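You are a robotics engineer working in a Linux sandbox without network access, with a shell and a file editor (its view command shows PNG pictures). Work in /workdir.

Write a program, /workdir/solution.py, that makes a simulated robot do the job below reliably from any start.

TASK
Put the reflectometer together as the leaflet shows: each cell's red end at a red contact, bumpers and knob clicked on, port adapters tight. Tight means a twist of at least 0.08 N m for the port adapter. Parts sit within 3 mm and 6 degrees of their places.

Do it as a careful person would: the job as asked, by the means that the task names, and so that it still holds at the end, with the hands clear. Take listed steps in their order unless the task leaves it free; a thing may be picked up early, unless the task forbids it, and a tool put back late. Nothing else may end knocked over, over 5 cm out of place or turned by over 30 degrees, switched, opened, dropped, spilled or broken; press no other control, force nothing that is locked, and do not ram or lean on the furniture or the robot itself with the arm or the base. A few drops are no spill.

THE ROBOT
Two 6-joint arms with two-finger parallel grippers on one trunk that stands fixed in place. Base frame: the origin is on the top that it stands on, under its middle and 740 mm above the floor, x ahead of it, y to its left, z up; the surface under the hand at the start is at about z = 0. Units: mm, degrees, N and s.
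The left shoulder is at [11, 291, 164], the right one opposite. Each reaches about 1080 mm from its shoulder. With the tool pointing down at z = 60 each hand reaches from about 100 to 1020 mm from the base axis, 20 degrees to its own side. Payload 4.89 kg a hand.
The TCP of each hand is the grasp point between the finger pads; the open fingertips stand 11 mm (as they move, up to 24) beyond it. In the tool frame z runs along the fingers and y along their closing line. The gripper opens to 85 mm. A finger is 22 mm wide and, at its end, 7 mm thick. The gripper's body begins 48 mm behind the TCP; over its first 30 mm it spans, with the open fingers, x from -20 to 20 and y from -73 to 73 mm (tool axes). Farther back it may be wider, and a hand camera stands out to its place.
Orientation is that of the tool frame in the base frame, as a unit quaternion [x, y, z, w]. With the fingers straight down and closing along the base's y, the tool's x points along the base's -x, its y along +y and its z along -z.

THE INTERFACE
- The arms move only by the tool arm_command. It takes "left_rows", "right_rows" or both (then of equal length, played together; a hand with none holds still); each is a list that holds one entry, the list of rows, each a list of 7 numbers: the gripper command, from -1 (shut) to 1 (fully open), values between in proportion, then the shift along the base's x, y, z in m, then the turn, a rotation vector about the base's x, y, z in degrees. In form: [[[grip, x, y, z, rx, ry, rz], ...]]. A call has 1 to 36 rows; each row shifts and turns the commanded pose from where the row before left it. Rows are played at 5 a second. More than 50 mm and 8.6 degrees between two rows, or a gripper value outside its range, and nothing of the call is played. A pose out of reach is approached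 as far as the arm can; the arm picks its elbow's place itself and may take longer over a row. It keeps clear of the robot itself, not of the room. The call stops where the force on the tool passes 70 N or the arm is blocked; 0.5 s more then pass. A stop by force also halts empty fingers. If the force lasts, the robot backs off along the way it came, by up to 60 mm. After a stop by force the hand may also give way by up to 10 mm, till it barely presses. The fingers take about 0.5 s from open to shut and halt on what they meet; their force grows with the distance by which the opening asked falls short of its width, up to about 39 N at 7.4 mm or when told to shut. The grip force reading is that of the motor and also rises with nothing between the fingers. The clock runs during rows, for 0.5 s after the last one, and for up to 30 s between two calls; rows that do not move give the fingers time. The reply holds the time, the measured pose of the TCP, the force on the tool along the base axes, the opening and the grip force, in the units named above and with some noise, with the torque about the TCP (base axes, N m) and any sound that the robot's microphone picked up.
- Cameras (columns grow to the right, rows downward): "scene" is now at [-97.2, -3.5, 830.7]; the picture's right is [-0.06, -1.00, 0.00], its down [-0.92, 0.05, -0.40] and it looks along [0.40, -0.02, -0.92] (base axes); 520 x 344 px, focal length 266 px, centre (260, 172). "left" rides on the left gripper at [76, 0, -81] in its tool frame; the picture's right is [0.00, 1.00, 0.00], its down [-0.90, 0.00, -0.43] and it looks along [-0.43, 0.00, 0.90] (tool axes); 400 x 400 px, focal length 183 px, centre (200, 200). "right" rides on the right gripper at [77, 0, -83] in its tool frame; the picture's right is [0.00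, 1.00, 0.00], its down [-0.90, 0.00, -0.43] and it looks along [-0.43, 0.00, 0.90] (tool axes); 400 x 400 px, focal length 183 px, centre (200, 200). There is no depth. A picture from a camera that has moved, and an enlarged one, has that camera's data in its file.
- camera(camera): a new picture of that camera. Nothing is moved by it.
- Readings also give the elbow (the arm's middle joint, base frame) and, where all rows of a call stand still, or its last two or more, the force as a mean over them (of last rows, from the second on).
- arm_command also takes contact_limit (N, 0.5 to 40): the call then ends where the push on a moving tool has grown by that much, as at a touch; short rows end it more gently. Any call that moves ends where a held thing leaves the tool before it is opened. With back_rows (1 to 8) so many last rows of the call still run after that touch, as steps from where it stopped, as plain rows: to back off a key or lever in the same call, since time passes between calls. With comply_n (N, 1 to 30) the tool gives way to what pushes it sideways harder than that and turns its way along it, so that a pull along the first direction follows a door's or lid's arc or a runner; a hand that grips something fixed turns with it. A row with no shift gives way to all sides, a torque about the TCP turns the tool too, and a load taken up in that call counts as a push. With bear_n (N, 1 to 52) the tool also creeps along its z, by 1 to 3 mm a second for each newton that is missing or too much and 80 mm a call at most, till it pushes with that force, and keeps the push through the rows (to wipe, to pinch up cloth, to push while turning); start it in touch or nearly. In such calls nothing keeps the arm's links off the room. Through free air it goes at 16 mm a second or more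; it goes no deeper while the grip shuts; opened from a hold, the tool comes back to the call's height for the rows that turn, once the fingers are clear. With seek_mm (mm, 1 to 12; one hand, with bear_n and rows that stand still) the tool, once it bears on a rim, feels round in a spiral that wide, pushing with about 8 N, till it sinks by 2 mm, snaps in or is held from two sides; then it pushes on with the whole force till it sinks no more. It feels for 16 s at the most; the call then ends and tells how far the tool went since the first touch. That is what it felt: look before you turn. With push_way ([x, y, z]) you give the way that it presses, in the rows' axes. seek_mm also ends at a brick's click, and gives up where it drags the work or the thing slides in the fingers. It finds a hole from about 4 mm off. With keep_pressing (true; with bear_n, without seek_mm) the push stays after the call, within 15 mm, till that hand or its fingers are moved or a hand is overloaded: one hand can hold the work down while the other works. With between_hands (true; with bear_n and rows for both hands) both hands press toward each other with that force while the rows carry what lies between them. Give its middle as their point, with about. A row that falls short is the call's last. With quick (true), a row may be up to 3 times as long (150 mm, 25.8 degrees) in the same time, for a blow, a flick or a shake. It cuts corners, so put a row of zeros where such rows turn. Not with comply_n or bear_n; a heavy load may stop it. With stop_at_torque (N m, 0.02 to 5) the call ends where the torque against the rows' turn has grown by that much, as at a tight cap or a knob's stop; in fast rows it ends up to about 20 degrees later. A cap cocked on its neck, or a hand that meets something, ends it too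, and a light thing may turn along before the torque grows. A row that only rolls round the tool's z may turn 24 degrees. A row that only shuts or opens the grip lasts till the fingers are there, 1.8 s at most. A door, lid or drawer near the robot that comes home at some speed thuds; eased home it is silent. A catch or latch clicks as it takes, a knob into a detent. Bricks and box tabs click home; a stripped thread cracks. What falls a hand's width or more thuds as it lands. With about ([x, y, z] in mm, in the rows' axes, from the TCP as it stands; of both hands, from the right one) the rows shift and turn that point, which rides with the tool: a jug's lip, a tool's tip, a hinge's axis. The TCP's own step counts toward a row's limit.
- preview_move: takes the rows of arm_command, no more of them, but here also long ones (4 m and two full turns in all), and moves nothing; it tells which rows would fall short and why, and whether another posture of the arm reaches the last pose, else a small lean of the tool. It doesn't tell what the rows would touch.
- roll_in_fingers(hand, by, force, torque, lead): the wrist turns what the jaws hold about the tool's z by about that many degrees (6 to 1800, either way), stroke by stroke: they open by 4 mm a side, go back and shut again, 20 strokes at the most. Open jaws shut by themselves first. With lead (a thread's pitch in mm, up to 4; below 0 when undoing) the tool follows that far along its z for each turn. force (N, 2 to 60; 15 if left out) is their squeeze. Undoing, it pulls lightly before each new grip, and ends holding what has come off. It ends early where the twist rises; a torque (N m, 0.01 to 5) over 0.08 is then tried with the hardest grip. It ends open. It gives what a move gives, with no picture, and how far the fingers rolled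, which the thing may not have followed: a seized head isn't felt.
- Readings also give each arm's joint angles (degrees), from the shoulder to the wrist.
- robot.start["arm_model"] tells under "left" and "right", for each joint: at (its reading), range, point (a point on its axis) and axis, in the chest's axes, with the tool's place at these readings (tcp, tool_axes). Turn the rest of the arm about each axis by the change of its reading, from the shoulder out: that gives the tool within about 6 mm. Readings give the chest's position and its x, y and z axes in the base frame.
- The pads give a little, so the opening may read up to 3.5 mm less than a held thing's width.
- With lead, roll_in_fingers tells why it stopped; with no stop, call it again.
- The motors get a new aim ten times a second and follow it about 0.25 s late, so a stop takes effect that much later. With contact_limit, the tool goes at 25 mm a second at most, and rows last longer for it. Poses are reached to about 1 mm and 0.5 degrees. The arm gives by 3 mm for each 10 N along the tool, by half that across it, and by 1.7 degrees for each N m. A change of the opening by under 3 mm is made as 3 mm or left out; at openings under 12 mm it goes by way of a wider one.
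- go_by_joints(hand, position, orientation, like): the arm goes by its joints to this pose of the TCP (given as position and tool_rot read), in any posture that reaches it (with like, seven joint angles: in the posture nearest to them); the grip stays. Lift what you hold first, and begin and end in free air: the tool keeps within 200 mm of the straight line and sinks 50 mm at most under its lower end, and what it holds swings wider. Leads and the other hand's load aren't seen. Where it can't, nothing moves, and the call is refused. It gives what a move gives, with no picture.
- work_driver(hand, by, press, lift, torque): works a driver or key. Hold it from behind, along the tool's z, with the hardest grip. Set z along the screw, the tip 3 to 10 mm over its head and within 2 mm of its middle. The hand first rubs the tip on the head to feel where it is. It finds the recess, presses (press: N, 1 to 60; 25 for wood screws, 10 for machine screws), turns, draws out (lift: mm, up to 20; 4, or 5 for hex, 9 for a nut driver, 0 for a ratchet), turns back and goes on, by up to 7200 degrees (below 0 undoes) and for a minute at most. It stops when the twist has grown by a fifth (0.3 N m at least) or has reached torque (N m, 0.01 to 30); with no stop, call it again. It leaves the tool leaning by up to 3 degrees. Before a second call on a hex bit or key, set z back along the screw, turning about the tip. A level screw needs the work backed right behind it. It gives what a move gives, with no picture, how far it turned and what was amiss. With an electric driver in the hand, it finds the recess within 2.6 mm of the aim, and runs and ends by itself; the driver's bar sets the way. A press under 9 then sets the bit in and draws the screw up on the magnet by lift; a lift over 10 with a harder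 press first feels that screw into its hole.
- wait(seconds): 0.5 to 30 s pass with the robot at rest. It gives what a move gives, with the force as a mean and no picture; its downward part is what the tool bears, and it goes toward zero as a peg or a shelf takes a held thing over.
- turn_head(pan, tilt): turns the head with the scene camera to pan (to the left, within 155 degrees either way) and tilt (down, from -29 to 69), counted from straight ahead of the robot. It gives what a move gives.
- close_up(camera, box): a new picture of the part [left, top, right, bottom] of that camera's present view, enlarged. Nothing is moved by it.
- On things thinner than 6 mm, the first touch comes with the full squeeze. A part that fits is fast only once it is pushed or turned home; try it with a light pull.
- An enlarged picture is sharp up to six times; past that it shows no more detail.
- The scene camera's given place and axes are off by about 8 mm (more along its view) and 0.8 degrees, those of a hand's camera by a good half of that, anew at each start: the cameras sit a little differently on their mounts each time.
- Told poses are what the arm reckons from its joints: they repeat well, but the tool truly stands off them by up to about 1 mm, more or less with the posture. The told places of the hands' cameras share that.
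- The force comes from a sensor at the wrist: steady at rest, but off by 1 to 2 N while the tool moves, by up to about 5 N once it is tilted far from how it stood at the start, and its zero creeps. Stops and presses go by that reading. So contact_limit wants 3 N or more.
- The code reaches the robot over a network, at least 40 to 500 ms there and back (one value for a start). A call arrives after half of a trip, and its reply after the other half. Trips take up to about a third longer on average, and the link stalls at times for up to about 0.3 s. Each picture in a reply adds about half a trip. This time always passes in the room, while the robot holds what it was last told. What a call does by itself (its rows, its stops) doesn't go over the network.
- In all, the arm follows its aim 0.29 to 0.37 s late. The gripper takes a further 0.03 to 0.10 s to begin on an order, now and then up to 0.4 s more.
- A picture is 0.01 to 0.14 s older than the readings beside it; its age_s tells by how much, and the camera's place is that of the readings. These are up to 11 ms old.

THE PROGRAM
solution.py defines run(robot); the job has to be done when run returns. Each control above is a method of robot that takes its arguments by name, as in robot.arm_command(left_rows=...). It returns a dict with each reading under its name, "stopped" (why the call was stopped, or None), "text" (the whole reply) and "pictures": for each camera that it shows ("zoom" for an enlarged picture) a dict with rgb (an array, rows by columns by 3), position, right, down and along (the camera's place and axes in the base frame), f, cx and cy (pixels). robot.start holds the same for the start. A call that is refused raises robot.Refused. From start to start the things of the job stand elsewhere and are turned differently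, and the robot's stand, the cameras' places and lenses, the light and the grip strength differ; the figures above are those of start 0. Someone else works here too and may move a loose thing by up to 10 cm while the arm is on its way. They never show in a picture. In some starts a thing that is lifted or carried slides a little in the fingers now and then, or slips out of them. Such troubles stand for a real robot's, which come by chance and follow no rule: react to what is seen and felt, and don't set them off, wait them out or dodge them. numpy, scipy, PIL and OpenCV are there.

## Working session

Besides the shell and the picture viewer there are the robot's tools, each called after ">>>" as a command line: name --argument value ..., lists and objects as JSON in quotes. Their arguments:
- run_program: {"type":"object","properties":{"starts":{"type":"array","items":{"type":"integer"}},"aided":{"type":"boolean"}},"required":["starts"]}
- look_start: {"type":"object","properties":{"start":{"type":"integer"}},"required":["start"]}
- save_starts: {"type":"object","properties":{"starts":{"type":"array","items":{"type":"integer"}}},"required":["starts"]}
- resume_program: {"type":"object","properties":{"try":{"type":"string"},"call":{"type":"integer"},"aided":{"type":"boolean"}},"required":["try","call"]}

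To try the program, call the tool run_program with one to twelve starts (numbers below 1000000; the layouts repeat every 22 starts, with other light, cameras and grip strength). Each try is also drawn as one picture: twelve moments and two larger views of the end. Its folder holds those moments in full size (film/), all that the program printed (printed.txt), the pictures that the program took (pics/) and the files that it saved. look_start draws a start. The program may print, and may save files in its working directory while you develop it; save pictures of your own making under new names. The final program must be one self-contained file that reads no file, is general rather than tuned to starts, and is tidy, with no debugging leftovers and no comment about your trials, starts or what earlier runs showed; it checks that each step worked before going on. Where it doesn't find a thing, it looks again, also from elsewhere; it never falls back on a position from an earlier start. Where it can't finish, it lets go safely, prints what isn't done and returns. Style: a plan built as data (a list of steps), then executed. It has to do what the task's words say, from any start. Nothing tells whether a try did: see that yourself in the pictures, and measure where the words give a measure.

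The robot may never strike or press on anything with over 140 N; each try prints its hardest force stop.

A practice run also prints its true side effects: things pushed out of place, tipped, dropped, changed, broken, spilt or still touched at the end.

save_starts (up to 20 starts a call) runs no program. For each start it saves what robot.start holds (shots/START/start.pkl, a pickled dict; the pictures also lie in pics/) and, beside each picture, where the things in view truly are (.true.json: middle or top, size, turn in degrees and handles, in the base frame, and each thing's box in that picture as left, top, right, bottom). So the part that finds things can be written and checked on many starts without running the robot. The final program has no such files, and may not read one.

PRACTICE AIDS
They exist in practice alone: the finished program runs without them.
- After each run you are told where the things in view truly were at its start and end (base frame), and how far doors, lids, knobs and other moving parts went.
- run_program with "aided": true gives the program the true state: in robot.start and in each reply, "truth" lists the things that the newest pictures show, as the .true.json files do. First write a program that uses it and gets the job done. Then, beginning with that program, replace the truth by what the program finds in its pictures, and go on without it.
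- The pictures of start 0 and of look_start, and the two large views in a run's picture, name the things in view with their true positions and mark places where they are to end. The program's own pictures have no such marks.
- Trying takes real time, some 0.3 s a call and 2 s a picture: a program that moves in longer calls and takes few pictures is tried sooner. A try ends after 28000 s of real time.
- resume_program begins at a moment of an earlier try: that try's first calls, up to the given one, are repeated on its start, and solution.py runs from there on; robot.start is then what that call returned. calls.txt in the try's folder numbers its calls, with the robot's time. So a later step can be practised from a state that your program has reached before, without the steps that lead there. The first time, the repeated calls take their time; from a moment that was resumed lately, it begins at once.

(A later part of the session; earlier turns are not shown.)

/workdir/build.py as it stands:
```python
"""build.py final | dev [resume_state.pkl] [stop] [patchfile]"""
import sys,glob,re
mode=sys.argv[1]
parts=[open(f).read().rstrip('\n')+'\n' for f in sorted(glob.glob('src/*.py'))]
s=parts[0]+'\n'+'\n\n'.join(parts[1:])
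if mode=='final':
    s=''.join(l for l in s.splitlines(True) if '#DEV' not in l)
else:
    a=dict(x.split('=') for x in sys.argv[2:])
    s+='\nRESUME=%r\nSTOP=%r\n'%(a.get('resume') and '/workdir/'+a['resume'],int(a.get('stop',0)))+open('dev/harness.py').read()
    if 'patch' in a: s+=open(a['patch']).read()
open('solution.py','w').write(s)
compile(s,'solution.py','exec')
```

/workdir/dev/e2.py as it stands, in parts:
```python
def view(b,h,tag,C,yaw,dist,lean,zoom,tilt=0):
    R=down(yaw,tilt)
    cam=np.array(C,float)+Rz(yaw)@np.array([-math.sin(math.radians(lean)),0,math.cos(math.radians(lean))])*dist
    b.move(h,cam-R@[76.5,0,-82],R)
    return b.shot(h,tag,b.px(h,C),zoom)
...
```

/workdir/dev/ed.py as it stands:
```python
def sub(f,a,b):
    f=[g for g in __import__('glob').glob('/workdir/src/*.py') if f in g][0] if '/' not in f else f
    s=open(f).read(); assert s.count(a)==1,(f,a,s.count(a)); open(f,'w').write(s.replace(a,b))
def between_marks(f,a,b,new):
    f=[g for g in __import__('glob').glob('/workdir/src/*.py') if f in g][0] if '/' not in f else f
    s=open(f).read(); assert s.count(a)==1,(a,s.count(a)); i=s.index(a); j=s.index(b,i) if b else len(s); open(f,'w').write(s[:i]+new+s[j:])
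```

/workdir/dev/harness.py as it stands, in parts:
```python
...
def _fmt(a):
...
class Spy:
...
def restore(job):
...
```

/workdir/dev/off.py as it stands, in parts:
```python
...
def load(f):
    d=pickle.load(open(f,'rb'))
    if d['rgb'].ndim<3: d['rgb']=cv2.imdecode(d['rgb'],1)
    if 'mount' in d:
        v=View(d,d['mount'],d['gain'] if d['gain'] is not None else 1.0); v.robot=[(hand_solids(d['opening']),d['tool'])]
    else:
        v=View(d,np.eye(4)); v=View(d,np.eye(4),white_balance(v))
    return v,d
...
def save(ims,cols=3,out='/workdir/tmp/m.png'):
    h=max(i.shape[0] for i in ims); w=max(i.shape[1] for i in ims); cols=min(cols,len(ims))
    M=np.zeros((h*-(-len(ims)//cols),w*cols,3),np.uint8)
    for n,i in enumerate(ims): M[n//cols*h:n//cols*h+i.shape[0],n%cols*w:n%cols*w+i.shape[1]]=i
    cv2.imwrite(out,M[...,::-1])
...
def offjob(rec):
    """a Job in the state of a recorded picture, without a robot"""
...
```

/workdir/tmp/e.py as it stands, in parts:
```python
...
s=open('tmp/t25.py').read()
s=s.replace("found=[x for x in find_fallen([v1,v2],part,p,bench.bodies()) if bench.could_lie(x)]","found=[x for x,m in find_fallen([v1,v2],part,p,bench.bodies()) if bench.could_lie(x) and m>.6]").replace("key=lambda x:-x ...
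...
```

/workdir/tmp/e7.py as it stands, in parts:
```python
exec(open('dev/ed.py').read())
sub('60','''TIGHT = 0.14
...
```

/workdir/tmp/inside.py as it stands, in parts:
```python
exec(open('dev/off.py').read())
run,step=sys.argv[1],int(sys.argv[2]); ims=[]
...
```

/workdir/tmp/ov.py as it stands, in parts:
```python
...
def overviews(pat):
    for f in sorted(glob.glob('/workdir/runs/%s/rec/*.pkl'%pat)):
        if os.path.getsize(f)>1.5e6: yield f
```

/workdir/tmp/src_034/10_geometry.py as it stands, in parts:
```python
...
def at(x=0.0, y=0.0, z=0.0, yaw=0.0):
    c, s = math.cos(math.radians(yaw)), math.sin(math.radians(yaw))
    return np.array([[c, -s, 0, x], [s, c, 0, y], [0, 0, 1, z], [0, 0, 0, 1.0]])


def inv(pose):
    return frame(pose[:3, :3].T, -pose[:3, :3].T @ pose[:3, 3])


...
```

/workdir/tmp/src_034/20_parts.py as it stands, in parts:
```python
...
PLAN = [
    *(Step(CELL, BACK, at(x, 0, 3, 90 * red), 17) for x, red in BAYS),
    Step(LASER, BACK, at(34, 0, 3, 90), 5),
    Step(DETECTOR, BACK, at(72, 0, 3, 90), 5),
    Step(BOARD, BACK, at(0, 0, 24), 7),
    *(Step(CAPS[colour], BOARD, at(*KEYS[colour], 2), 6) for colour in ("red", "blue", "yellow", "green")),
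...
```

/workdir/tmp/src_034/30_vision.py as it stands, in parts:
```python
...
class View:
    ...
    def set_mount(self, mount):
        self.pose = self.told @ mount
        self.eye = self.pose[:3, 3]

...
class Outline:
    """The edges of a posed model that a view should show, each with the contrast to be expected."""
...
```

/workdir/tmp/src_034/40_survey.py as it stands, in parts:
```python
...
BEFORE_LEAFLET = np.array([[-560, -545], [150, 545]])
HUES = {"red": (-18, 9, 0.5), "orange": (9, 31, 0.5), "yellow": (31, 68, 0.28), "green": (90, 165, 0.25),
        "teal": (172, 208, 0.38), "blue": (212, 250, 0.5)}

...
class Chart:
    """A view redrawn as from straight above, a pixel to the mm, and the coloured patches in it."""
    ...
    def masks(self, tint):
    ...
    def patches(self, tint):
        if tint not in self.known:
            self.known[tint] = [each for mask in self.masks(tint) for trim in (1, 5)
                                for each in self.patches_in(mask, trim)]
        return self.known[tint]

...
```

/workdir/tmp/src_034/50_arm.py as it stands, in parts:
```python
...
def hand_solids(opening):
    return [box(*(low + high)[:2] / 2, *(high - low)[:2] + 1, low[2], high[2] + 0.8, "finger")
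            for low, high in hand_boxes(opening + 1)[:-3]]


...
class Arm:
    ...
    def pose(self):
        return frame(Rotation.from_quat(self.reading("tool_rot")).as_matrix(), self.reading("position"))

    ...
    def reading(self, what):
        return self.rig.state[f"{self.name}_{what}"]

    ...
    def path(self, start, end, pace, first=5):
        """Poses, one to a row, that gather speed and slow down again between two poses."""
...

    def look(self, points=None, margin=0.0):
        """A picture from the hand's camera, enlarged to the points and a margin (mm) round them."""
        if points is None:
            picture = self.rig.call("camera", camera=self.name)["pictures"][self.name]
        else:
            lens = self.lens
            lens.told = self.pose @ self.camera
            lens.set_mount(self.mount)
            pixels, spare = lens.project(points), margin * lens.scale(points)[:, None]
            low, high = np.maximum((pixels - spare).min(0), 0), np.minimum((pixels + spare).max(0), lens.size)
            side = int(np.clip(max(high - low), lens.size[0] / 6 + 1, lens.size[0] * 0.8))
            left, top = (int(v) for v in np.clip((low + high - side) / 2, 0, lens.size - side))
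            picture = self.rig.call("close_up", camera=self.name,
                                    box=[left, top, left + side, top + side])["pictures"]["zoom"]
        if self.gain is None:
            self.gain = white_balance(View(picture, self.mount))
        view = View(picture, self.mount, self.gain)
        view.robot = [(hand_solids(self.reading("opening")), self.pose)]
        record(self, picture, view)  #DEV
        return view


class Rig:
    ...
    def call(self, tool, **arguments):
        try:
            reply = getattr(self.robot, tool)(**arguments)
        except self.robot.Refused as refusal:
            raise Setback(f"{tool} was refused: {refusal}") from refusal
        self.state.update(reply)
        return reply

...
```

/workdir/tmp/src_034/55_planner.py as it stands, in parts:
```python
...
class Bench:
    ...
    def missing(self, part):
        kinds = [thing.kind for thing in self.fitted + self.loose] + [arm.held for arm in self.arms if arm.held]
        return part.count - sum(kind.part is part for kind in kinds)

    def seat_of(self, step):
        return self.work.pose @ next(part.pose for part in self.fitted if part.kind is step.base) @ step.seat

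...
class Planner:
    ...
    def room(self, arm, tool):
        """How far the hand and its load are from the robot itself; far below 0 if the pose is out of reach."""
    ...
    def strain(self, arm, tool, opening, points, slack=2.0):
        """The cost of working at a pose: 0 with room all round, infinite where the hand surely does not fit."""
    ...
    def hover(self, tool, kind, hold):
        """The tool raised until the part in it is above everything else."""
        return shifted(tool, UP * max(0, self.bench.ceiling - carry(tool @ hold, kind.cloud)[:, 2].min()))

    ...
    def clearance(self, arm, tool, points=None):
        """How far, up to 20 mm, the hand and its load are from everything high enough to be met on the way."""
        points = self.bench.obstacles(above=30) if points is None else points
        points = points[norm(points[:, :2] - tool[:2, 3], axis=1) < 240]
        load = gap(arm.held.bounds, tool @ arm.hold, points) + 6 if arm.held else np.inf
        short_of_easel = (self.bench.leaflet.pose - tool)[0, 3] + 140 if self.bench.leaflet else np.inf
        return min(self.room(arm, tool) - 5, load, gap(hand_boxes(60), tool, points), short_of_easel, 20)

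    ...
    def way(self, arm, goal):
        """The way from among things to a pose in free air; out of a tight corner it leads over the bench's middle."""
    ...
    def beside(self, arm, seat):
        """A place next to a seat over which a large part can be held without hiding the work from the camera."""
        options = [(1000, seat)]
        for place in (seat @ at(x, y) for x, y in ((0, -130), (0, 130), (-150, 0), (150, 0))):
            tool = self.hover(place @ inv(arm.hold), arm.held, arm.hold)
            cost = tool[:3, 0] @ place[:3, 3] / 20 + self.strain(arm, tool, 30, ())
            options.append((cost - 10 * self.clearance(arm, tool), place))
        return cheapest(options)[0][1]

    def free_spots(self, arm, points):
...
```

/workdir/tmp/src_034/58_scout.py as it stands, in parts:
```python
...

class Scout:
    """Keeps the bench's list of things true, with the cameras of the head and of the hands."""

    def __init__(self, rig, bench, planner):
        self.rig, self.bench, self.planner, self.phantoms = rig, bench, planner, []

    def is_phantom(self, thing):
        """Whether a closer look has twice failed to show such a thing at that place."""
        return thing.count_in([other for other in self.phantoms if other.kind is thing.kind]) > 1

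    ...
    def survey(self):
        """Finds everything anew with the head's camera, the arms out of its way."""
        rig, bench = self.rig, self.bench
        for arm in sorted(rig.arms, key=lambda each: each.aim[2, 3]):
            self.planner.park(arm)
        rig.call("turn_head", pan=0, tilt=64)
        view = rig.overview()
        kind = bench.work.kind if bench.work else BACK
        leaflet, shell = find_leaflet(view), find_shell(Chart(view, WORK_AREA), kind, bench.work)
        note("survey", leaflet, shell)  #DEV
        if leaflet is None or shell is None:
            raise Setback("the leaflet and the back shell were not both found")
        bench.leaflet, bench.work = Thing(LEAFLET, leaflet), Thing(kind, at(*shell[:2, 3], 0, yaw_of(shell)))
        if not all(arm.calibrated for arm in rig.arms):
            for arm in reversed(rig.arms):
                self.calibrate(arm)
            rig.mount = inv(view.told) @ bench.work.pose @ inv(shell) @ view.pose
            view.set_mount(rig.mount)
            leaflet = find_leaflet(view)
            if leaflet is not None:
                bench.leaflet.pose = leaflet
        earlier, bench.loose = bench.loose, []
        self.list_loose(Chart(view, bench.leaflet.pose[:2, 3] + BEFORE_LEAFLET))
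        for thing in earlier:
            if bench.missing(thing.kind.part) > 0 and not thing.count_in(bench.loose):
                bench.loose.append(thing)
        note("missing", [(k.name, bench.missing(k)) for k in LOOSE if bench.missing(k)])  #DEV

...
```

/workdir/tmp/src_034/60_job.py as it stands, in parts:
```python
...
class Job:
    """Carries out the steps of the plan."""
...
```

```bash
cd /workdir; grep -c "^missing.*front" runs/03[45]*/log.txt | grep -v ":0"; cat > tmp/t51.py <<'EOF'
exec(open('dev/off.py').read())
ims=[]
for r in ('034_start111','034_start106'):
    f=[f for f in sorted(glob.glob('runs/%s/rec/*.pkl'%r)) if os.path.getsize(f)>1.5e6][2]
    v,d=load(f); s=d['state']; v.set_mount(s['mount'])
    ch=Chart(v,s['leaflet'][:2,3]+BEFORE_LEAFLET)
    print([(m,round(y),round(l),round(w)) for m,y,l,w in ch.patches('teal')])
    ims+=[np.clip(ch.rgb[600:],0,255).astype(np.uint8),np.dstack([ch.masks('teal')[0][600:]*255]*3).astype(np.uint8)]
save(ims,2)
EOF
python3 tmp/t51.py
```

```text
runs/034_start106/log.txt:4
runs/034_start111/log.txt:4
[(array([ 63.5, 630.5,  12. ]), 90, 5, 5), (array([176.83, 478.76,  12.  ]), 131, 369, 203), (array([566.45, 200.58,  12.  ]), 77, 99, 49), (array([210. ,  78.5,  12. ]), 180, 24, 19), (array([554.5, -11.5,  12. ]), 90, 101, 67), (array([  90. , -448.5,   12. ]), 180, 74, 13), (array([177.84, 478.74,  12.  ]), 132, 369, 202), (array([566.45, 200.58,  12.  ]), 77, 99, 49), (array([554.5, -11.5,  12. ]), 90, 101, 67), (array([  91., -449.,   12.]), 180, 68, 12)]
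[(array([190.96, 446.81,  12.  ]), 126, 398, 209), (array([563.47, 148.55,  12.  ]), 78, 95, 47), (array([556.36, -62.99,  12.  ]), 91, 101, 64), (array([ 104.5, -478. ,   12. ]), 180, 135, 52), (array([190.96, 446.81,  12.  ]), 126, 398, 209), (array([583.5, 165.5,  12. ]), 90, 15, 13), (array([562.89, 148.67,  12.  ]), 78, 95, 46), (array([578.5, -44. ,  12. ]), 180, 17, 12), (array([556.36, -62.99,  12.  ]), 91, 101, 64), (array([ 103.5, -478.5,   12. ]), 180, 133, 51)]
```

View /workdir/tmp/m.png

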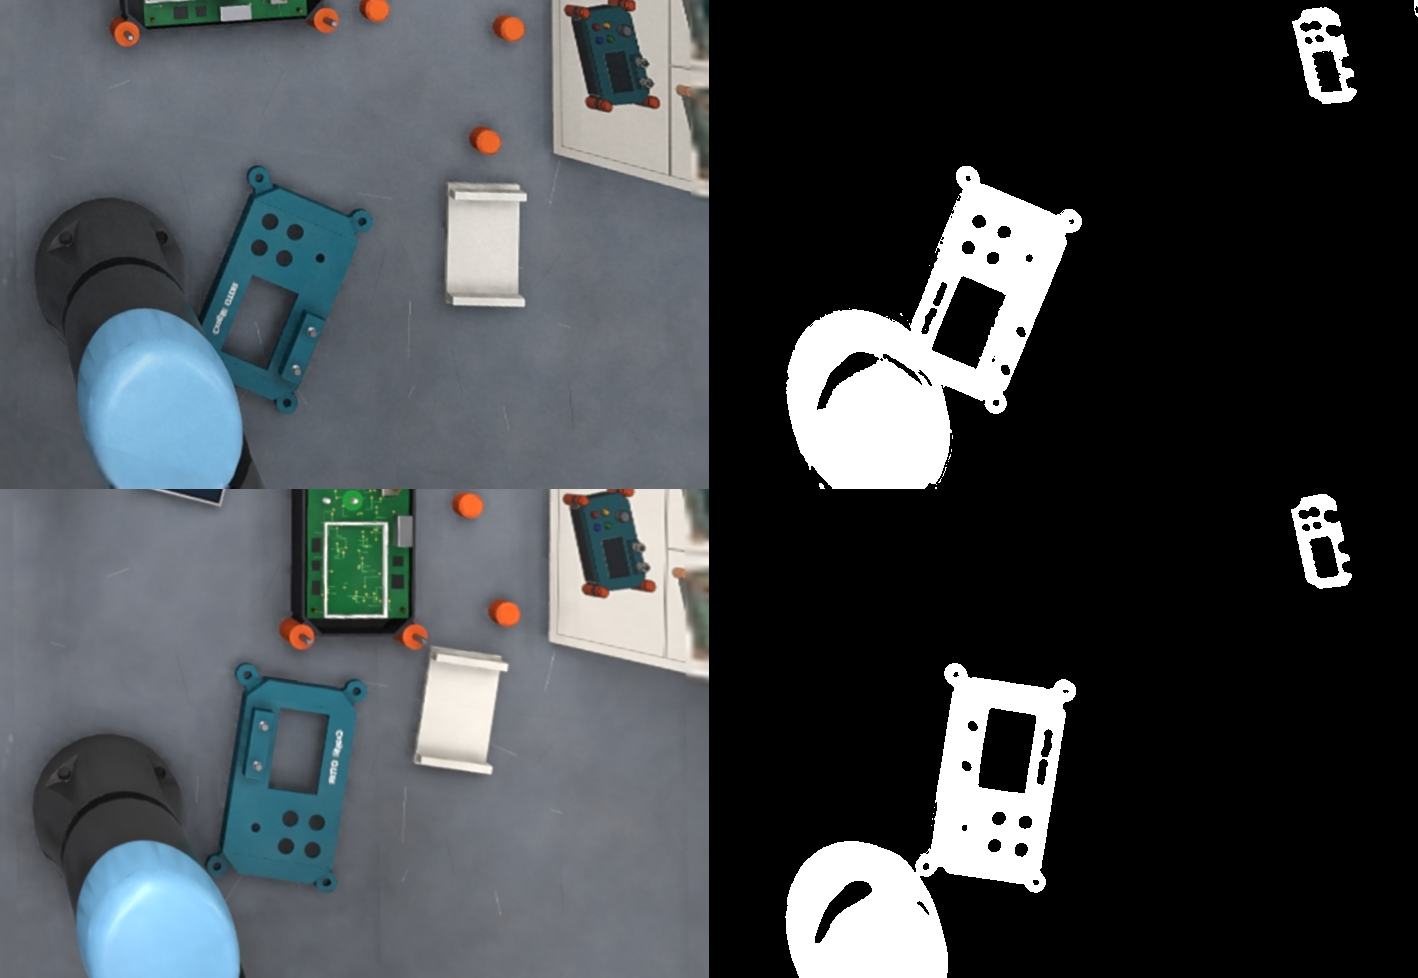

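```bash
cd /workdir; cat > tmp/t52.py <<'EOF'
exec(open('dev/off.py').read())
for r in sorted(glob.glob('runs/03[245]_*')+glob.glob('runs/025_*')):
    f=[f for f in sorted(glob.glob('%s/rec/*.pkl'%r)) if os.path.getsize(f)>1.0e6][0]
    v,d=load(f)
    ch=Chart(v,np.array([[-60,-700],[420,700]]))
    m=((ch.hue-172)%360<60)&(ch.saturation>.3)&(ch.value>45)
    m=cv2.erode(m.astype(np.uint8),np.ones((5,5)))>0
    P=ch.points; cap=(norm(abs(P[...,:2])-[110,570],axis=2)<75); far=norm(abs(P[...,:2])-[110,570],axis=2)>140
    o=[]
    for k in (m&far&(P[...,1]>50),m&cap): o+=[np.percentile(a[k],[1,50,99]) for a in (ch.hue,ch.saturation*100,ch.value)]
    print(r[5:],*[a.round().astype(int) for a in o])
EOF
python3 tmp/t52.py
```

```text
025_start22 [192 193 196] [53 63 73] [ 81 137 147] [197 203 206] [31 38 43] [199 233 238]
025_start23 [192 193 198] [47 66 79] [ 56 122 130] [204 205 207] [31 42 48] [168 246 271]
025_start25 [192 193 195] [53 61 73] [ 65 139 144] [193 200 206] [31 36 44] [154 206 206]
025_start27 [191 192 227] [58 66 77] [ 66 133 142] [203 205 207] [32 40 46] [170 244 255]
025_start28 [192 193 195] [51 59 65] [ 83 140 147] [205 206 209] [32 41 46] [197 253 280]
025_start30 [193 194 196] [55 63 69] [101 148 155] [203 204 207] [32 41 47] [175 266 296]
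025_start39 [192 193 196] [50 60 67] [ 80 131 143] [202 205 206] [33 42 49] [ 95 204 221]
025_start42 [191 193 196] [51 60 74] [ 68 136 147] [193 200 204] [31 37 43] [197 213 224]
025_start46 [191 193 196] [45 63 70] [ 74 136 145] [204 206 208] [32 41 49] [137 236 252]
025_start48 [192 193 227] [58 67 80] [ 73 127 134] [202 204 206] [32 41 48] [170 238 253]
025_start51 [193 194 195] [54 60 66] [ 89 125 136] [205 207 208] [37 43 50] [ 71 198 215]
025_start53 [192 193 196] [54 62 75] [ 70 143 150] [204 205 208] [32 41 45] [209 254 276]
032_start0 [193 194 198] [44 64 69] [ 85 136 146] [202 205 206] [32 41 46] [144 243 262]
032_start1 [193 194 195] [53 60 69] [ 69 128 131] [201 206 208] [33 45 48] [129 218 275]
032_start10 [192 193 196] [56 63 73] [ 58 139 146] [204 205 207] [34 42 48] [138 245 269]
032_start11 [192 194 195] [55 63 76] [ 67 136 144] [202 207 209] [31 41 49] [126 230 238]
032_start12 [192 193 194] [56 65 76] [ 61 123 134] [196 204 207] [31 39 45] [156 221 222]
032_start13 [193 194 195] [53 61 71] [ 62 130 142] [205 206 208] [33 44 49] [136 213 261]
032_start2 [192 193 195] [55 62 71] [ 80 134 141] [205 206 208] [34 42 47] [176 242 264]
032_start4 [192 193 228] [56 65 78] [ 68 126 149] [200 205 207] [32 41 44] [158 248 263]
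032_start5 [192 193 227] [59 66 79] [ 62 129 140] [205 205 207] [34 42 50] [143 244 267]
032_start6 [192 193 195] [54 61 66] [ 87 127 135] [203 206 209] [34 43 50] [ 78 205 237]
032_start8 [192 193 194] [53 60 66] [ 89 142 148] [204 207 208] [31 39 45] [148 245 250]
032_start9 [192 194 196] [51 58 73] [ 55 139 149] [204 205 207] [34 43 51] [ 85 214 244]
034_start100 [191 193 205] [44 65 76] [ 62 125 200] [203 205 207] [32 41 44] [187 242 268]
034_start101 [192 193 194] [55 62 68] [ 86 145 150] [193 200 206] [30 37 47] [144 221 221]
034_start102 [192 193 195] [56 65 76] [ 70 128 136] [201 205 207] [32 41 48] [139 233 239]
034_start103 [192 193 195] [55 62 71] [ 72 142 151] [205 206 207] [34 42 49] [136 244 266]
034_start104 [191 193 195] [56 64 78] [ 56 135 146] [204 205 208] [32 41 46] [166 246 267]
034_start105 [192 193 204] [44 59 65] [ 96 141 180] [192 201 206] [31 39 50] [128 213 218]
034_start106 [193 194 216] [43 60 74] [ 54 125 137] [203 205 207] [31 42 46] [177 265 307]
034_start107 [192 193 196] [56 62 68] [ 69 134 140] [205 206 207] [34 42 49] [151 235 255]
034_start108 [192 193 195] [50 63 74] [ 65 139 149] [206 207 209] [34 43 48] [162 255 282]
034_start109 [192 193 194] [54 62 71] [ 84 139 146] [205 206 209] [33 41 46] [175 249 268]
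034_start110 [192 193 195] [55 62 68] [ 84 137 145] [203 206 207] [32 41 45] [152 246 259]
034_start111 [192 193 195] [56 67 82] [ 53 121 127] [200 204 205] [33 41 45] [184 233 250]
035_start112 [192 193 194] [55 63 73] [ 78 137 146] [205 206 209] [32 41 45] [167 247 269]
035_start113 [192 193 194] [54 63 72] [ 65 138 145] [205 206 208] [33 42 48] [145 250 284]
035_start114 [192 193 228] [56 65 82] [ 63 126 159] [205 207 209] [32 44 50] [181 276 324]
035_start115 [192 193 228] [59 66 79] [ 64 133 142] [205 206 208] [35 43 53] [128 240 266]
035_start116 [192 193 195] [52 59 67] [ 82 140 148] [201 205 207] [31 39 46] [154 238 245]
035_start117 [192 193 195] [51 62 71] [ 67 139 148] [204 206 208] [31 42 51] [122 247 270]
035_start118 [193 194 195] [52 59 63] [ 87 141 147] [200 203 207] [31 37 43] [191 222 223]
035_start119 [192 193 194] [57 64 72] [ 74 141 146] [204 205 207] [32 40 46] [153 250 266]
035_start120 [192 193 195] [51 59 65] [ 92 134 142] [203 205 207] [34 44 50] [ 76 209 250]
035_start121 [192 193 194] [58 65 73] [ 66 134 147] [205 206 208] [34 43 50] [139 251 274]
035_start122 [191 193 194] [55 63 75] [ 60 126 136] [205 207 209] [31 41 46] [158 242 256]
035_start123 [192 193 195] [56 64 71] [ 76 142 150] [204 205 207] [32 42 51] [133 251 273]
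```

```bash
cd /workdir; for r in runs/034* runs/035*; do echo -n "$(basename $r | cut -c10-) "; awk '/=== step 12 /,/=== step 13 /' $r/log.txt | grep "^pick\|^in hand\|^slid\|^proud\|^sought\|^inspect\|^misfit\|^work" | awk '/^pick/{p=$0;next} {if(p){split(p,a," "); printf "%s %s roll%s | ", a[9], a[7], a[18]; p=""}; print}' | sed 's/front shell //' | tr '\n' ';' | cut -c1-900; echo; done
```

```text
100 right y92.50 roll24.70 | work <295.90 71.88 -0.08 y-90.00 t0.02> 0.74 377;in hand 0.77 307 [0.56 0.11 0.24] [-0.04 -0.13 0.06];proud -0.26 [-0.01 0.12];in hand 0.79 293 [-0.15 0.06 -0.03] [0.04 -0.09 0.02];misfit [0.04 -0.14 0.16];work <295.54 72.26 -0.04 y-90.03 t0.01> 0.73 120;inspect <0.24 0.41 -0.11 y-0.04 t0.15> 0.79 likeness 0.99;

101 right y131.49 roll60.48 | work <186.26 -68.74 0.02 y89.83 t0.01> 0.59 395;in hand 0.77 306 [-0.21 -0.05 0.17] [-0.07 -0.07 0.06];proud 0.11 [0.65 -0.58];in hand 0.79 289 [0.04 0.04 0.03] [-0.06 0.06 -0.00];misfit [0.79 0.15 0.28];work <187.03 -69.66 0.00 y90.28 t0.01> 0.58 128;inspect <0.22 0.25 -0.09 y-0.14 t0.15> 0.80 likeness 0.88;

102 left y0.12 roll-19.03 | work <292.97 141.32 -0.31 y-100.38 t0.06> 0.82 796;in hand 0.75 282 [-0.70 -0.64 0.02] [-0.20 -0.35 -0.19];proud 0.14 [-0.16 0.13];in hand 0.74 267 [-0.07 -0.23 0.02] [-0.11 -0.01 0.14];misfit [0.40 0.05 0.07];work <292.90 141.46 -0.07 y-100.35 t0.01> 0.71 90;inspect <0.30 -0.02 -0.11 y0.08 t0.15> 0.90 likeness 0.99;

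103 right y131.69 roll-120.69 | work <246.19 9.34 -0.12 y-174.19 t0.01> 0.79 60;in hand 0.76 441 [0.09 0.14 0.53] [0.04 -0.31 0.06];proud -0.21 [-0.16 -0.35];in hand 0.76 385 [0.18 0.45 0.07] [0.02 0.04 -0.03];misfit [0.30 -0.27 0.18];work <246.26 9.31 -0.05 y-174.06 t0.04> 0.69 347;inspect <-0.03 0.13 -0.35 y-0.14 t0.20> 0.78 likeness 0.95;

104 right y-89.35 roll27.24 | work <292.56 25.15 -0.15 y90.67 t0.01> 0.89 72;in hand 0.79 422 [-0.38 0.38 0.21] [-0.03 -0.14 0.33];proud 0.34 [-0.44 0.26];in hand 0.77 366 [0.05 0.05 0.36] [0.02 -0.01 0.16];misfit [0.44 -0.12 0.24];work <291.57 24.89 0.06 y90.88 t0.04> 0.71 341;inspect <0.20 -0.11 -0.11 y-0.28 t0.25> 0.82 likeness 0.99;

105 left y-171.27 roll-128.61 | work <313.79 -37.31 0.00 y-90.28 t0.00> 0.66 412;in hand 0.75 367 [-1.19 0.44 0.36] [-0.08 -0.13 -0.12];proud 0.03 [0.05 0.04];in hand 0.74 344 [0.49 -0.24 0.38] [0.06 -0.16 0.08];misfit [0.61 -0.25 0.22];work <314.36 -36.94 -0.13 y-90.52 t0.04> 0.68 132;inspect <-0.14 -0.49 -0.16 y0.13 t0.19> 0.81 likeness 0.99;

106 left y98.52 roll-58.01 | work <301.37 140.64 0.05 y-90.10 t0.12> 0.76 955;in hand 0.87 372 [1.18 0.33 0.37] [0.41 -0.40 0.14];proud 0.30 [0.13 -0.22];in hand 0.83 311 [-0.08 0.19 0.12] [0.08 -0.01 0.15];misfit [0.19 -0.01 0.21];work <301.47 140.81 -0.03 y-90.16 t0.02> 0.68 354;inspect <0.33 -0.03 -0.08 y0.13 t0.15> 0.82 likeness 0.97;

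107 right y85.93 roll12.86 | work <233.68 19.12 -0.06 y168.42 t0.06> 0.65 995;right y163.59 roll114.00 | work <233.54 18.92 -0.02 y168.44 t0.09> 0.69 1010;in hand 0.73 317 [0.62 -0.41 0.12] [0.03 -0.33 0.14];proud 15.10 [0.75 -0.06];work <235.93 18.26 -0.06 y168.39 t0.04> 0.68 781;in hand 0.37 316 [0.29 -0.36 0.06] [0.07 -0.02 0.41];slid? 0.64 343 [0.06 0.03 5.66] [-0.65 1.16 0.32];proud -0.91 [-0.44 -0.39];in hand 0.72 318 [-0.01 -0.24 -0.27] [-0.02 0.06 -0.09];misfit [0.57 -0.30 0.47];work <234.80 18.91 -0.13 y168.50 t0.01> 0.63 121;inspect <-0.33 0.50 0.03 y-0.12 t0.17> 0.76 likeness 0.97;

108 left y-104.40 roll76.02 | work <228.91 12.57 -0.54 y-4.93 t0.10> 0.72 1355;in hand 0.76 498 [-1.24 0.49 0.27] [-0.48 -0.18 -0.11];proud 0.67 [0.17 -0.06];in hand 0.74 448 [-0.12 -0.25 0.13] [0.07 -0.11 0.03];misfit [0.10 0.73 0.30];work <228.53 12.22 0.14 y-4.78 t0.02> 0.64 360;inspect <0.26 0.10 -0.37 y-0.03 t0.40> 0.78 likeness 0.97;

109 right y-13.61 roll96.18 | work <297.04 22.86 0.11 y-91.85 t0.01> 0.82 79;in hand 0.79 473 [0.12 0.05 0.15] [-0.07 0.08 -0.17];proud 0.84 [0.23 0.35];in hand 0.75 458 [0.17 0.39 0.08] [-0.07 -0.06 -0.04];misfit [0.16 0.82 0.12];work <295.57 23.01 0.07 y-91.37 t0.02> 0.50 367;inspect <-0.09 1.50 0.51 y-0.37 t0.64> 0.79 likeness 0.97;

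110 right y175.80 roll107.14 | work <203.54 42.85 -0.30 y165.02 t0.02> 0.65 955;in hand 0.76 318 [-0.19 -0.02 -0.01] [0.10 -0.31 -0.40];proud 15.81 [-0.33 0.06];work <203.45 42.91 -0.39 y165.02 t0.01> 0.67 945;in hand 0.77 318 [-0.07 -0.05 0.09] [0.02 0.05 -0.02];proud 16.10 [-0.31 0.16];sought 0.10 True [-1.21 -2.34];in hand 0.74 297 [-0.19 0.07 -0.01] [-0.11 0.09 0.15];misfit [3.06 0.42 0.89];work <201.69 40.00 0.06 y166.00 t0.04> 0.75 156;inspect <0.43 -0.65 -0.14 y-0.07 t0.41> 0.80 likeness 0.98;

111 left y-66.17 roll-73.69 | work <169.01 112.09 -0.54 y-2.83 t0.11> 0.68 808;in hand 0.76 285 [-0.91 1.38 0.07] [-0.27 -0.39 -0.26];proud 13.22 [-0.26 0.64];work <168.95 112.15 -0.62 y-2.87 t0.13> 0.68 822;in hand 0.73 285 [-0.15 -0.01 -0.10] [0.07 0.15 -0.20];proud 12.37 [0.78 0.78];sought 1.97 False [-2.52 2.58];in hand 0.25 266 [0.34 0.86 0.07] [-0.20 -0.38 0.12];slid? 0.43 256 [0.40 1.56 2.56] [-0.29 -1.58 0.79];misfit [2.21 2.55 4.69];work <167.79 115.25 -0.74 y0.26 t0.12> 0.70 830;in hand 0.43 283 [-0.03 0.48 0.00] [-0.33 -0.85 -0.51];slid? 0.65 286 [-0.82 1.06 4.65] [-0.62 -0.70 -0.69];proud 17.45 [0.42 -0.04];sought 0.45 True [-1.78 1.96];in hand 0.74 264 [-0.58 -0.58 -0.15] [0.03 0.55 -0.34];misfit [1.69 0.04 0.41];work <167.74 116.33 -0.17 y-0.05 t0.02> 0.77 89;inspect <-0.07 0.42 -0.09 y0.50 t0.50> 0.79 likeness 0.97;

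112 right y0.05 roll111.46 | work <261.01 22.16 -0.13 y-80.16 t0.01> 0.78 68;in hand 0.78 394 [-0.98 -0.60 0.14] [-0.17 -0.36 0.46];proud 16.78 [0.19 -0.12];work <261.06 22.30 -0.17 y-80.09 t0.01> 0.70 82;in hand 0.79 395 [0.15 0.14 0.23] [-0.00 -0.02 -0.00];proud 14.80 [0.65 -0.29];sought -0.90 False [-1.05 -7.79];in hand 0.71 344 [0.28 0.01 -0.39] [0.29 0.87 0.29];misfit [5.48 -0.25 4.82];work <258.26 17.84 -0.07 y-83.33 t0.01> 0.57 69;in hand 0.80 380 [-0.28 0.41 -0.28] [0.28 0.02 -0.21];proud 16.77 [0.28 0.36];sought -0.33 True [0.38 -0.44];in hand 0.79 326 [0.50 -0.07 -0.09] [0.05 0.25 0.04];misfit [0.32 -0.17 1.67];work <259.30 18.83 -0.02 y-85.28 t0.01> 0.52 334;inspect <-0.08 -1.46 -0.08 y0.22 t0.17> 0.77 likeness 0.99;

113 left y-128.01 roll63.00 | work <292.27 -32.07 -0.02 y-94.29 t0.00> 0.66 19;in hand 0.85 401 [-0.21 -0.87 0.26] [0.12 -0.56 0.28];proud 13.86 [0.86 -0.22];work <291.97 -32.28 -0.02 y-94.46 t0.00> 0.65 25;in hand 0.84 402 [0.28 0.23 0.30] [0.02 0.10 0.08];proud 15.67 [-0.13 -0.32];sought -0.53 True [1.17 -0.42];in hand 0.83 335 [-0.40 0.07 -0.07] [-0.25 0.40 0.07];misfit [1.29 -0.47 0.47];work <293.04 -32.58 0.02 y-93.97 t0.01> 0.73 346;inspect <-0.04 0.23 -0.22 y-0.13 t0.21> 0.85 likeness 0.97;

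114 left y4.60 roll-18.25 | work <216.28 95.19 0.20 y178.92 t0.09> 0.65 819;in hand 0.74 291 [0.21 -0.61 0.23] [-0.28 -0.44 -0.31];proud 16.04 [-0.21 -0.14];work <216.21 95.29 0.26 y178.87 t0.11> 0.64 807;in hand 0.72 291 [0.25 0.29 0.02] [0.01 0.08 0.04];proud 16.36 [0.30 0.06];sought 0.06 True [-0.70 0.36];in hand 0.80 272 [0.16 0.08 0.14] [-0.18 -0.27 -0.13];misfit [0.52 -0.20 0.43];work <214.75 95.67 -0.06 y178.76 t0.02> 0.60 90;inspect <-0.82 0.34 -0.11 y0.03 t0.43> 0.83 likeness 0.96;

115 left y-126.01 roll43.13 | work <313.11 27.90 -0.07 y-91.41 t0.01> 0.89 54;in hand 0.81 391 [0.12 0.08 0.44] [0.18 0.24 -0.43];proud 16.74 [0.45 -0.25];work <313.13 28.07 -0.06 y-91.43 t0.01> 0.85 48;in hand 0.81 397 [0.02 -0.50 0.09] [-0.07 -0.05 -0.08];proud 15.94 [-0.35 -0.45];sought -0.26 True [-1.25 -0.35];in hand 0.76 364 [0.10 0.22 -0.00] [-0.16 -0.10 -0.08];misfit [1.66 -0.09 0.23];work <311.72 27.82 -0.11 y-91.44 t0.03> 0.67 345;inspect <0.22 0.12 -0.17 y-0.07 t0.26> 0.79 likeness 0.95;

116 right y-130.87 roll-21.46 | work <293.56 -81.54 -0.11 y-89.23 t0.01> 0.85 60;in hand 0.85 398 [0.39 -0.55 0.24] [0.06 -0.15 0.26];proud 14.98 [0.35 -0.10];work <293.91 -81.91 -0.16 y-89.21 t0.02> 0.76 70;in hand 0.85 393 [0.05 0.44 -0.19] [-0.05 -0.01 -0.13];proud 0.02 [-0.43 0.30];in hand 0.83 349 [0.06 -0.78 0.11] [0.04 -0.04 0.04];misfit [0.45 -0.10 0.13];work <293.71 -81.81 -0.07 y-89.09 t0.02> 0.62 331;inspect <-0.25 0.01 -0.18 y-0.17 t0.21> 0.82 likeness 0.97;

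117 right y87.44 roll15.87 | work <239.91 50.77 -0.05 y-88.83 t0.01> 0.66 385;in hand 0.78 358 [0.56 0.43 0.03] [-0.06 0.01 -0.04];proud -0.09 [0.17 0.61];in hand 0.79 334 [-0.14 -0.24 0.10] [0.04 -0.16 -0.09];misfit [0.56 -0.03 0.22];work <240.32 51.50 -0.03 y-89.04 t0.02> 0.65 142;inspect <-0.01 -0.43 -0.37 y0.16 t0.26> 0.82 likeness 0.98;

118 right y26.31 roll132.47 | work <281.73 -61.88 -0.12 y-88.78 t0.01> 0.73 72;in hand 0.82 391 [0.80 0.06 -0.18] [-0.43 -0.17 0.14];proud 0.11 [0.56 -0.36];in hand 0.78 338 [0.27 -0.04 -0.08] [-0.21 0.05 -0.17];misfit [0.99 0.23 0.20];work <281.90 -62.38 0.10 y-88.16 t0.03> 0.66 338;inspect <-0.07 0.32 -0.08 y-0.46 t0.16> 0.80 likeness 0.98;

119 left y127.91 roll-26.49 | work <246.44 -87.12 -0.03 y-176.75 t0.00> 0.75 94;in hand 0.76 455 [0.85 -1.85 0.34] [-0.03 -0.05 0.57];proud 16.59 [0.19 0.42];work <246.47 -86.95 -0.01 y-176.73 t0.00> 0.83 90;in hand 0.77 455 [0.12 0.06 0.21] [-0.22 0.08 0.16];proud 16.36 [0.16 -0.28];sought 16.16 False [-1.74 5.42];work <246.60 -87.02 -0.03 y-176.72 t0.00> 0.72 90;in hand 0.78 445 [-0.18 -0.18 -0.09] [0.09 0.31 0.06];proud 16.17 [0.11 -0.34];sought -0.93 True [-0.29 -2.64];in hand 0.76 384 [0.17 0.21 -0.19] [0.01 -0.84 0.06];misfit [2.30 -0.48 0.40];work <246.40 -89.71 -0.08 y-176.73 t0.05> 0.76 345;inspect <0.37 -0.36 -0.22 y0.07 t0.44> 0.80 likeness 0.95;

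120 right y-84.82 roll30.34 | work <182.71 -37.33 0.00 y49.12 t0.00> 0.71 87;in hand 0.78 471 [1.57 -0.05 0.25] [0.07 0.09 -0.04];proud -0.15 [0.30 -0.03];in hand 0.75 415 [-0.06 -0.03 -0.18] [-0.23 -0.05 -0.10];misfit [0.24 0.09 0.13];work <183.50 -37.93 0.04 y49.32 t0.02> 0.70 348;inspect <-0.01 0.90 -0.15 y-0.18 t0.27> 0.80 likeness 0.91;

121 right y-106.87 roll9.14 | work <193.13 30.39 -0.05 y88.37 t0.00> 0.80 67;in hand 0.76 462 [0.63 -0.12 0.18] [-0.25 -0.19 0.05];proud -0.52 [0.05 0.70];in hand 0.75 398 [-0.19 -0.08 -0.07] [0.00 -0.13 -0.01];misfit [0.49 -0.36 0.18];work <193.06 30.48 0.02 y88.41 t0.04> 0.64 348;inspect <0.33 0.04 -0.20 y-0.02 t0.24> 0.80 likeness 0.97;

122 right y92.28 roll24.47 | work <293.38 72.25 0.11 y-90.78 t0.02> 0.59 395;in hand 0.79 294 [0.81 -0.16 -0.04] [0.20 -0.43 0.13];proud -0.27 [-0.54 -0.07];in hand 0.79 286 [-0.25 -0.24 0.06] [0.04 -0.12 0.11];misfit [0.85 -0.30 0.14];work <293.62 71.86 0.21 y-90.93 t0.00> 0.61 125;inspect <-0.05 -0.59 -0.13 y0.07 t0.09> 0.82 likeness 0.98;

123 right y131.35 roll60.27 | work <184.46 -69.05 -0.22 y89.79 t0.03> 0.67 397;in hand 0.73 329 [0.28 0.11 0.31] [-0.08 -0.22 -0.04];proud 16.41 [0.30 0.20];work <184.38 -68.98 -0.18 y89.79 t0.02> 0.65 399;in hand 0.73 324 [-0.34 0.09 -0.20] [0.10 0.35 0.10];proud 16.97 [-0.04 -0.01];sought 0.17 True [1.56 -0.21];in hand 0.75 319 [0.06 0.06 0.27] [-0.62 2.09 0.25];misfit [1.84 0.03 0.18];work <186.37 -68.98 -0.03 y90.01 t0.01> 0.65 148;inspect <0.40 0.09 -0.17 y-0.17 t0.10> 0.77 likeness 0.88;
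```

```bash
cd /workdir; a=""; for r in 035_start112 035_start113 035_start115 035_start119 035_start123 035_start114 034_start110 034_start111; do n=$(awk '/=== step 12 /,/=== step 13 /' runs/$r/log.txt | grep -A1 "^work" | grep -o "fit/.*" | head -1 | cut -c5-); a="$a ${r/_start/:}:$n"; done; echo $a; ./fx 4 1 $a
```

```text
035:112:0329 035:113:0309 035:115:0309 035:119:0351 035:123:0311 035:114:0315 034:110:0341 034:111:0387
```

View /workdir/tmp/m.png

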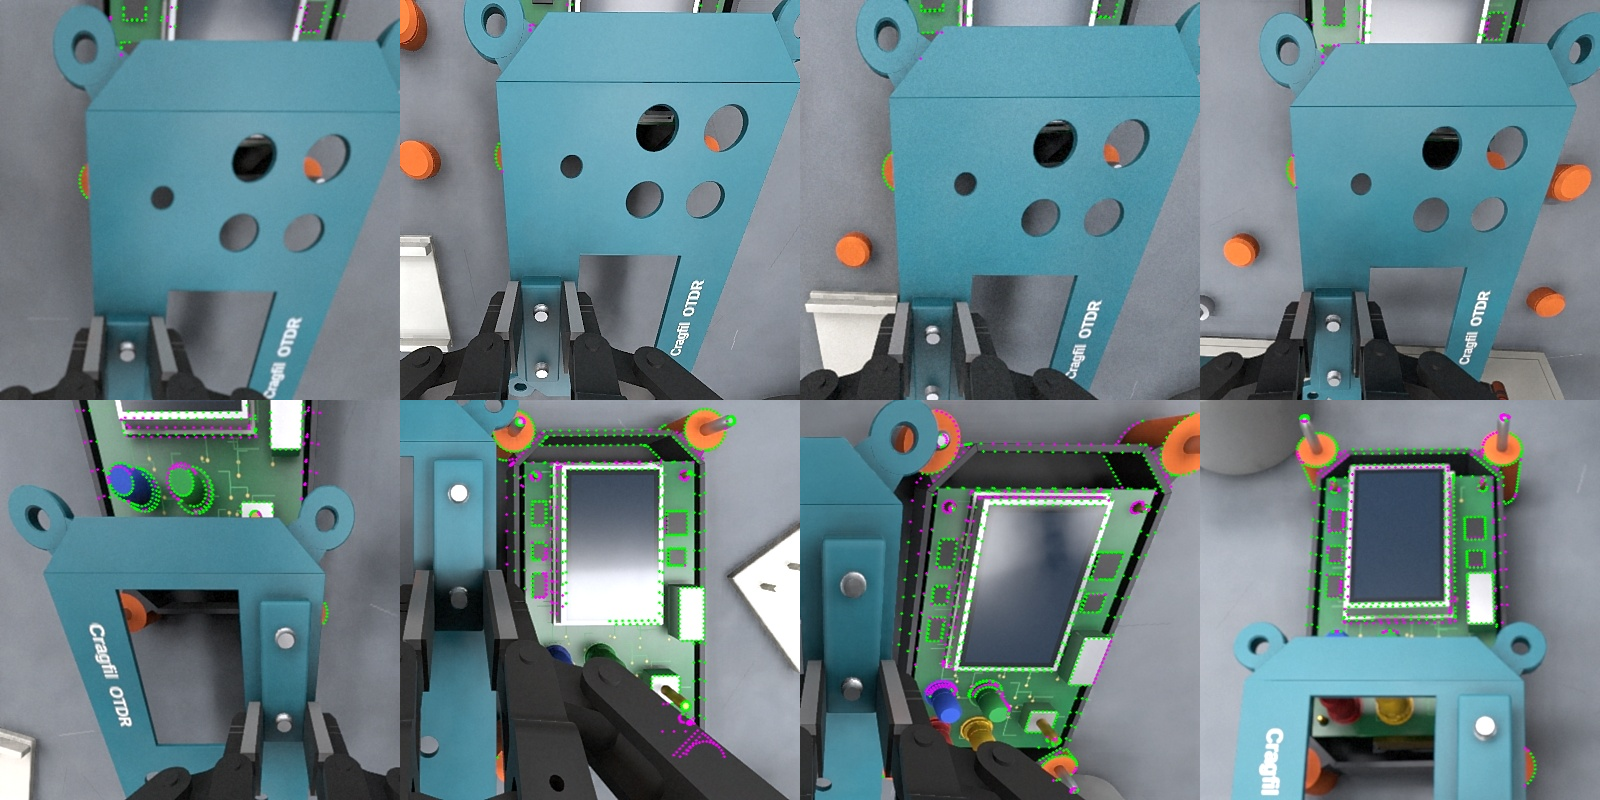

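```bash
cd /workdir; cat > tmp/e1.py <<'EOF'
exec(open('dev/ed.py').read())
sub('40','"teal": (172, 208, 0.38)','"teal": (172, 200, 0.45)')
sub('50','''    def look(self, points=None, margin=0.0):
''','''    def lens_at(self, tool):
        """The hand's camera as it would stand with the tool in a pose, to tell what it would have in view."""
        self.lens.told, self.lens.robot = tool @ self.camera, [(hand_solids(self.reading("opening")), tool)]
        self.lens.set_mount(self.mount)
        return self.lens

    def look(self, points=None, margin=0.0):
''')
sub('50','''            lens = self.lens
            lens.told = self.pose @ self.camera
            lens.set_mount(self.mount)
''','''            lens = self.lens_at(self.pose)
''')
sub('55','''        options = [(1000, seat)]
        for place in (seat @ at(x, y) for x, y in ((0, -130), (0, 130), (-150, 0), (150, 0))):
            tool = self.hover(place @ inv(arm.hold), arm.held, arm.hold)
            cost = tool[:3, 0] @ place[:3, 3] / 20 + self.strain(arm, tool, 30, ())
            options.append((cost - 10 * self.clearance(arm, tool), place))
''','''        options = [(1000, seat)]
        for place in (seat @ at(x, y) for x in (-150, -60, 0, 60, 150) for y in (-140, 0, 140)):
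            tool = self.hover(place @ inv(arm.hold), arm.held, arm.hold)
            shown = Outline(arm.lens_at(tool), *self.bench.work.body, [(arm.held.solids, tool @ arm.hold)], most=9999)
            cost = self.strain(arm, tool, 30, ()) + norm((place - seat)[:2, 3]) / 10 - min(len(shown.points), 1400) / 25
            options.append((cost - 10 * self.clearance(arm, tool), place))
''')
sub('58','''class Scout:
''','''GAZES = [(0, 64), (12, 67), (-12, 67), (0, 57)]


class Scout:
''')
sub('58','''        self.rig, self.bench, self.planner, self.phantoms = rig, bench, planner, []
''','''        self.rig, self.bench, self.planner, self.phantoms, self.vain_surveys = rig, bench, planner, [], 0
''')
sub('58','''        """Finds everything anew with the head's camera, the arms out of its way."""''','''        """Finds everything anew with the head's camera, the arms out of its way; after a failure it looks askance."""''')
sub('58','''        rig.call("turn_head", pan=0, tilt=64)
''','''        pan, tilt = GAZES[self.vain_surveys % len(GAZES)]
        self.vain_surveys += 1
        rig.call("turn_head", pan=pan, tilt=tilt)
''')
sub('58','''        earlier, bench.loose = bench.loose, []
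''','''        earlier, bench.loose, self.vain_surveys = bench.loose, [], 0
''')
EOF
python3 tmp/e1.py; cat > tmp/t53.py <<'EOF'
exec(open('dev/off.py').read())
import time
for r in sorted(glob.glob('runs/03[45]_*')):
    t=open(r+'/log.txt').read().split('=== step 12 ')[1]
    e,n=re.findall(r'\nwork .* (\d+)\n +shown fit/(\d+)',t)[0]
    job,d=offjob(r+'/rec/%s.pkl'%n); arm=[a for a in job.rig.arms if a.held][0]; job.rig.state[arm.name+'_opening']=20
    seat=job.bench.seat_of(PLAN[11]); t0=time.time(); place=job.planner.beside(arm,seat); tool=job.planner.hover(place@inv(arm.hold),arm.held,arm.hold)
    shown = Outline(arm.lens_at(tool), *job.bench.work.body, [(arm.held.solids, tool @ arm.hold)], most=9999)
    print(r[5:],arm.name,'old',(inv(seat)@d['tool']@d['hold'])[:2,3].round(),e,'new',(inv(seat)@place)[:2,3].round(),len(shown.points),'clear %.0f room %.0f'%(job.planner.clearance(arm,tool),job.planner.room(arm,tool)),'%.1fs'%(time.time()-t0))
EOF
python3 tmp/t53.py
```

```text
034_start100 right old [150.  -0.] 377 new [  60. -140.] 1344 clear 20 room 69 1.1s
034_start101 right old [150.  -0.] 395 new [  60. -140.] 1357 clear 20 room 142 1.3s
034_start102 left old [149.   0.] 796 new [  60. -140.] 1451 clear 20 room 48 1.3s
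034_start103 right old [-150.    0.] 60 new [   0. -140.] 1364 clear 20 room 122 1.2s
034_start104 right old [-150.    0.] 72 new [   0. -140.] 1426 clear 20 room 140 1.0s
034_start105 left old [149.  -0.] 412 new [  60. -140.] 1316 clear 20 room 86 1.0s
034_start106 left old [-150.   -0.] 955 new [-150.  140.] 1239 clear 20 room 146 1.0s
034_start107 right old [  -0. -130.] 995 new [  60. -140.] 1415 clear 20 room 119 1.4s
034_start108 left old [   1. -130.] 1355 new [   0. -140.] 1402 clear 20 room 101 1.3s
034_start109 right old [-149.    1.] 79 new [   0. -140.] 1414 clear 20 room 70 1.3s
034_start110 right old [   0. -131.] 955 new [  60. -140.] 1409 clear 20 room 88 1.2s
034_start111 left old [150.  -0.] 808 new [  60. -140.] 1392 clear 20 room 88 1.1s
035_start112 right old [-150.    0.] 68 new [   0. -140.] 1467 clear 20 room 45 1.2s
035_start113 left old [-150.   -0.] 19 new [   0. -140.] 1314 clear 20 room 68 0.9s
035_start114 left old [  -0. -130.] 819 new [ 150. -140.] 1562 clear 20 room 64 0.9s
035_start115 left old [-150.    0.] 54 new [  -0. -140.] 1384 clear 20 room 81 1.0s
035_start116 right old [-150.    1.] 60 new [   0. -140.] 1419 clear 20 room 67 1.0s
035_start117 right old [150.   0.] 385 new [  60. -140.] 1307 clear 20 room 25 1.1s
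035_start118 right old [-149.    0.] 72 new [   0. -140.] 1461 clear 20 room 57 1.0s
035_start119 left old [-150.   -0.] 94 new [   0. -140.] 1398 clear 20 room 104 1.0s
035_start120 right old [-150.   -0.] 87 new [   0. -140.] 1405 clear 20 room 140 1.1s
035_start121 right old [-150.   -0.] 67 new [   0. -140.] 1406 clear 20 room 146 1.3s
035_start122 right old [150.   1.] 395 new [  60. -140.] 1392 clear 20 room 67 1.4s
035_start123 right old [150.   1.] 397 new [  60. -140.] 1331 clear 20 room 142 1.4s
```

```bash
cd /workdir; cat > tmp/p.py <<'EOF'

def run(robot):
    job = Job(Spy(robot)); restore(job)
    for n in (1, 2, 3, 0):
        job.scout.vain_surveys = n
        job.scout.survey()
        print(n, _fmt(job.bench.work.pose), _fmt(job.bench.leaflet.pose), [(t.kind.name[:6], int(t.pose[0,3]), int(t.pose[1,3])) for t in job.bench.loose])
EOF
python3 build.py dev patch=tmp/p.py; head -5 runs/034_start111/calls.txt
```

```text
1 8.1 s arm_command
2 9.3 s arm_command
3 17.5 s arm_command
4 21.4 s arm_command
5 22.7 s turn_head
```

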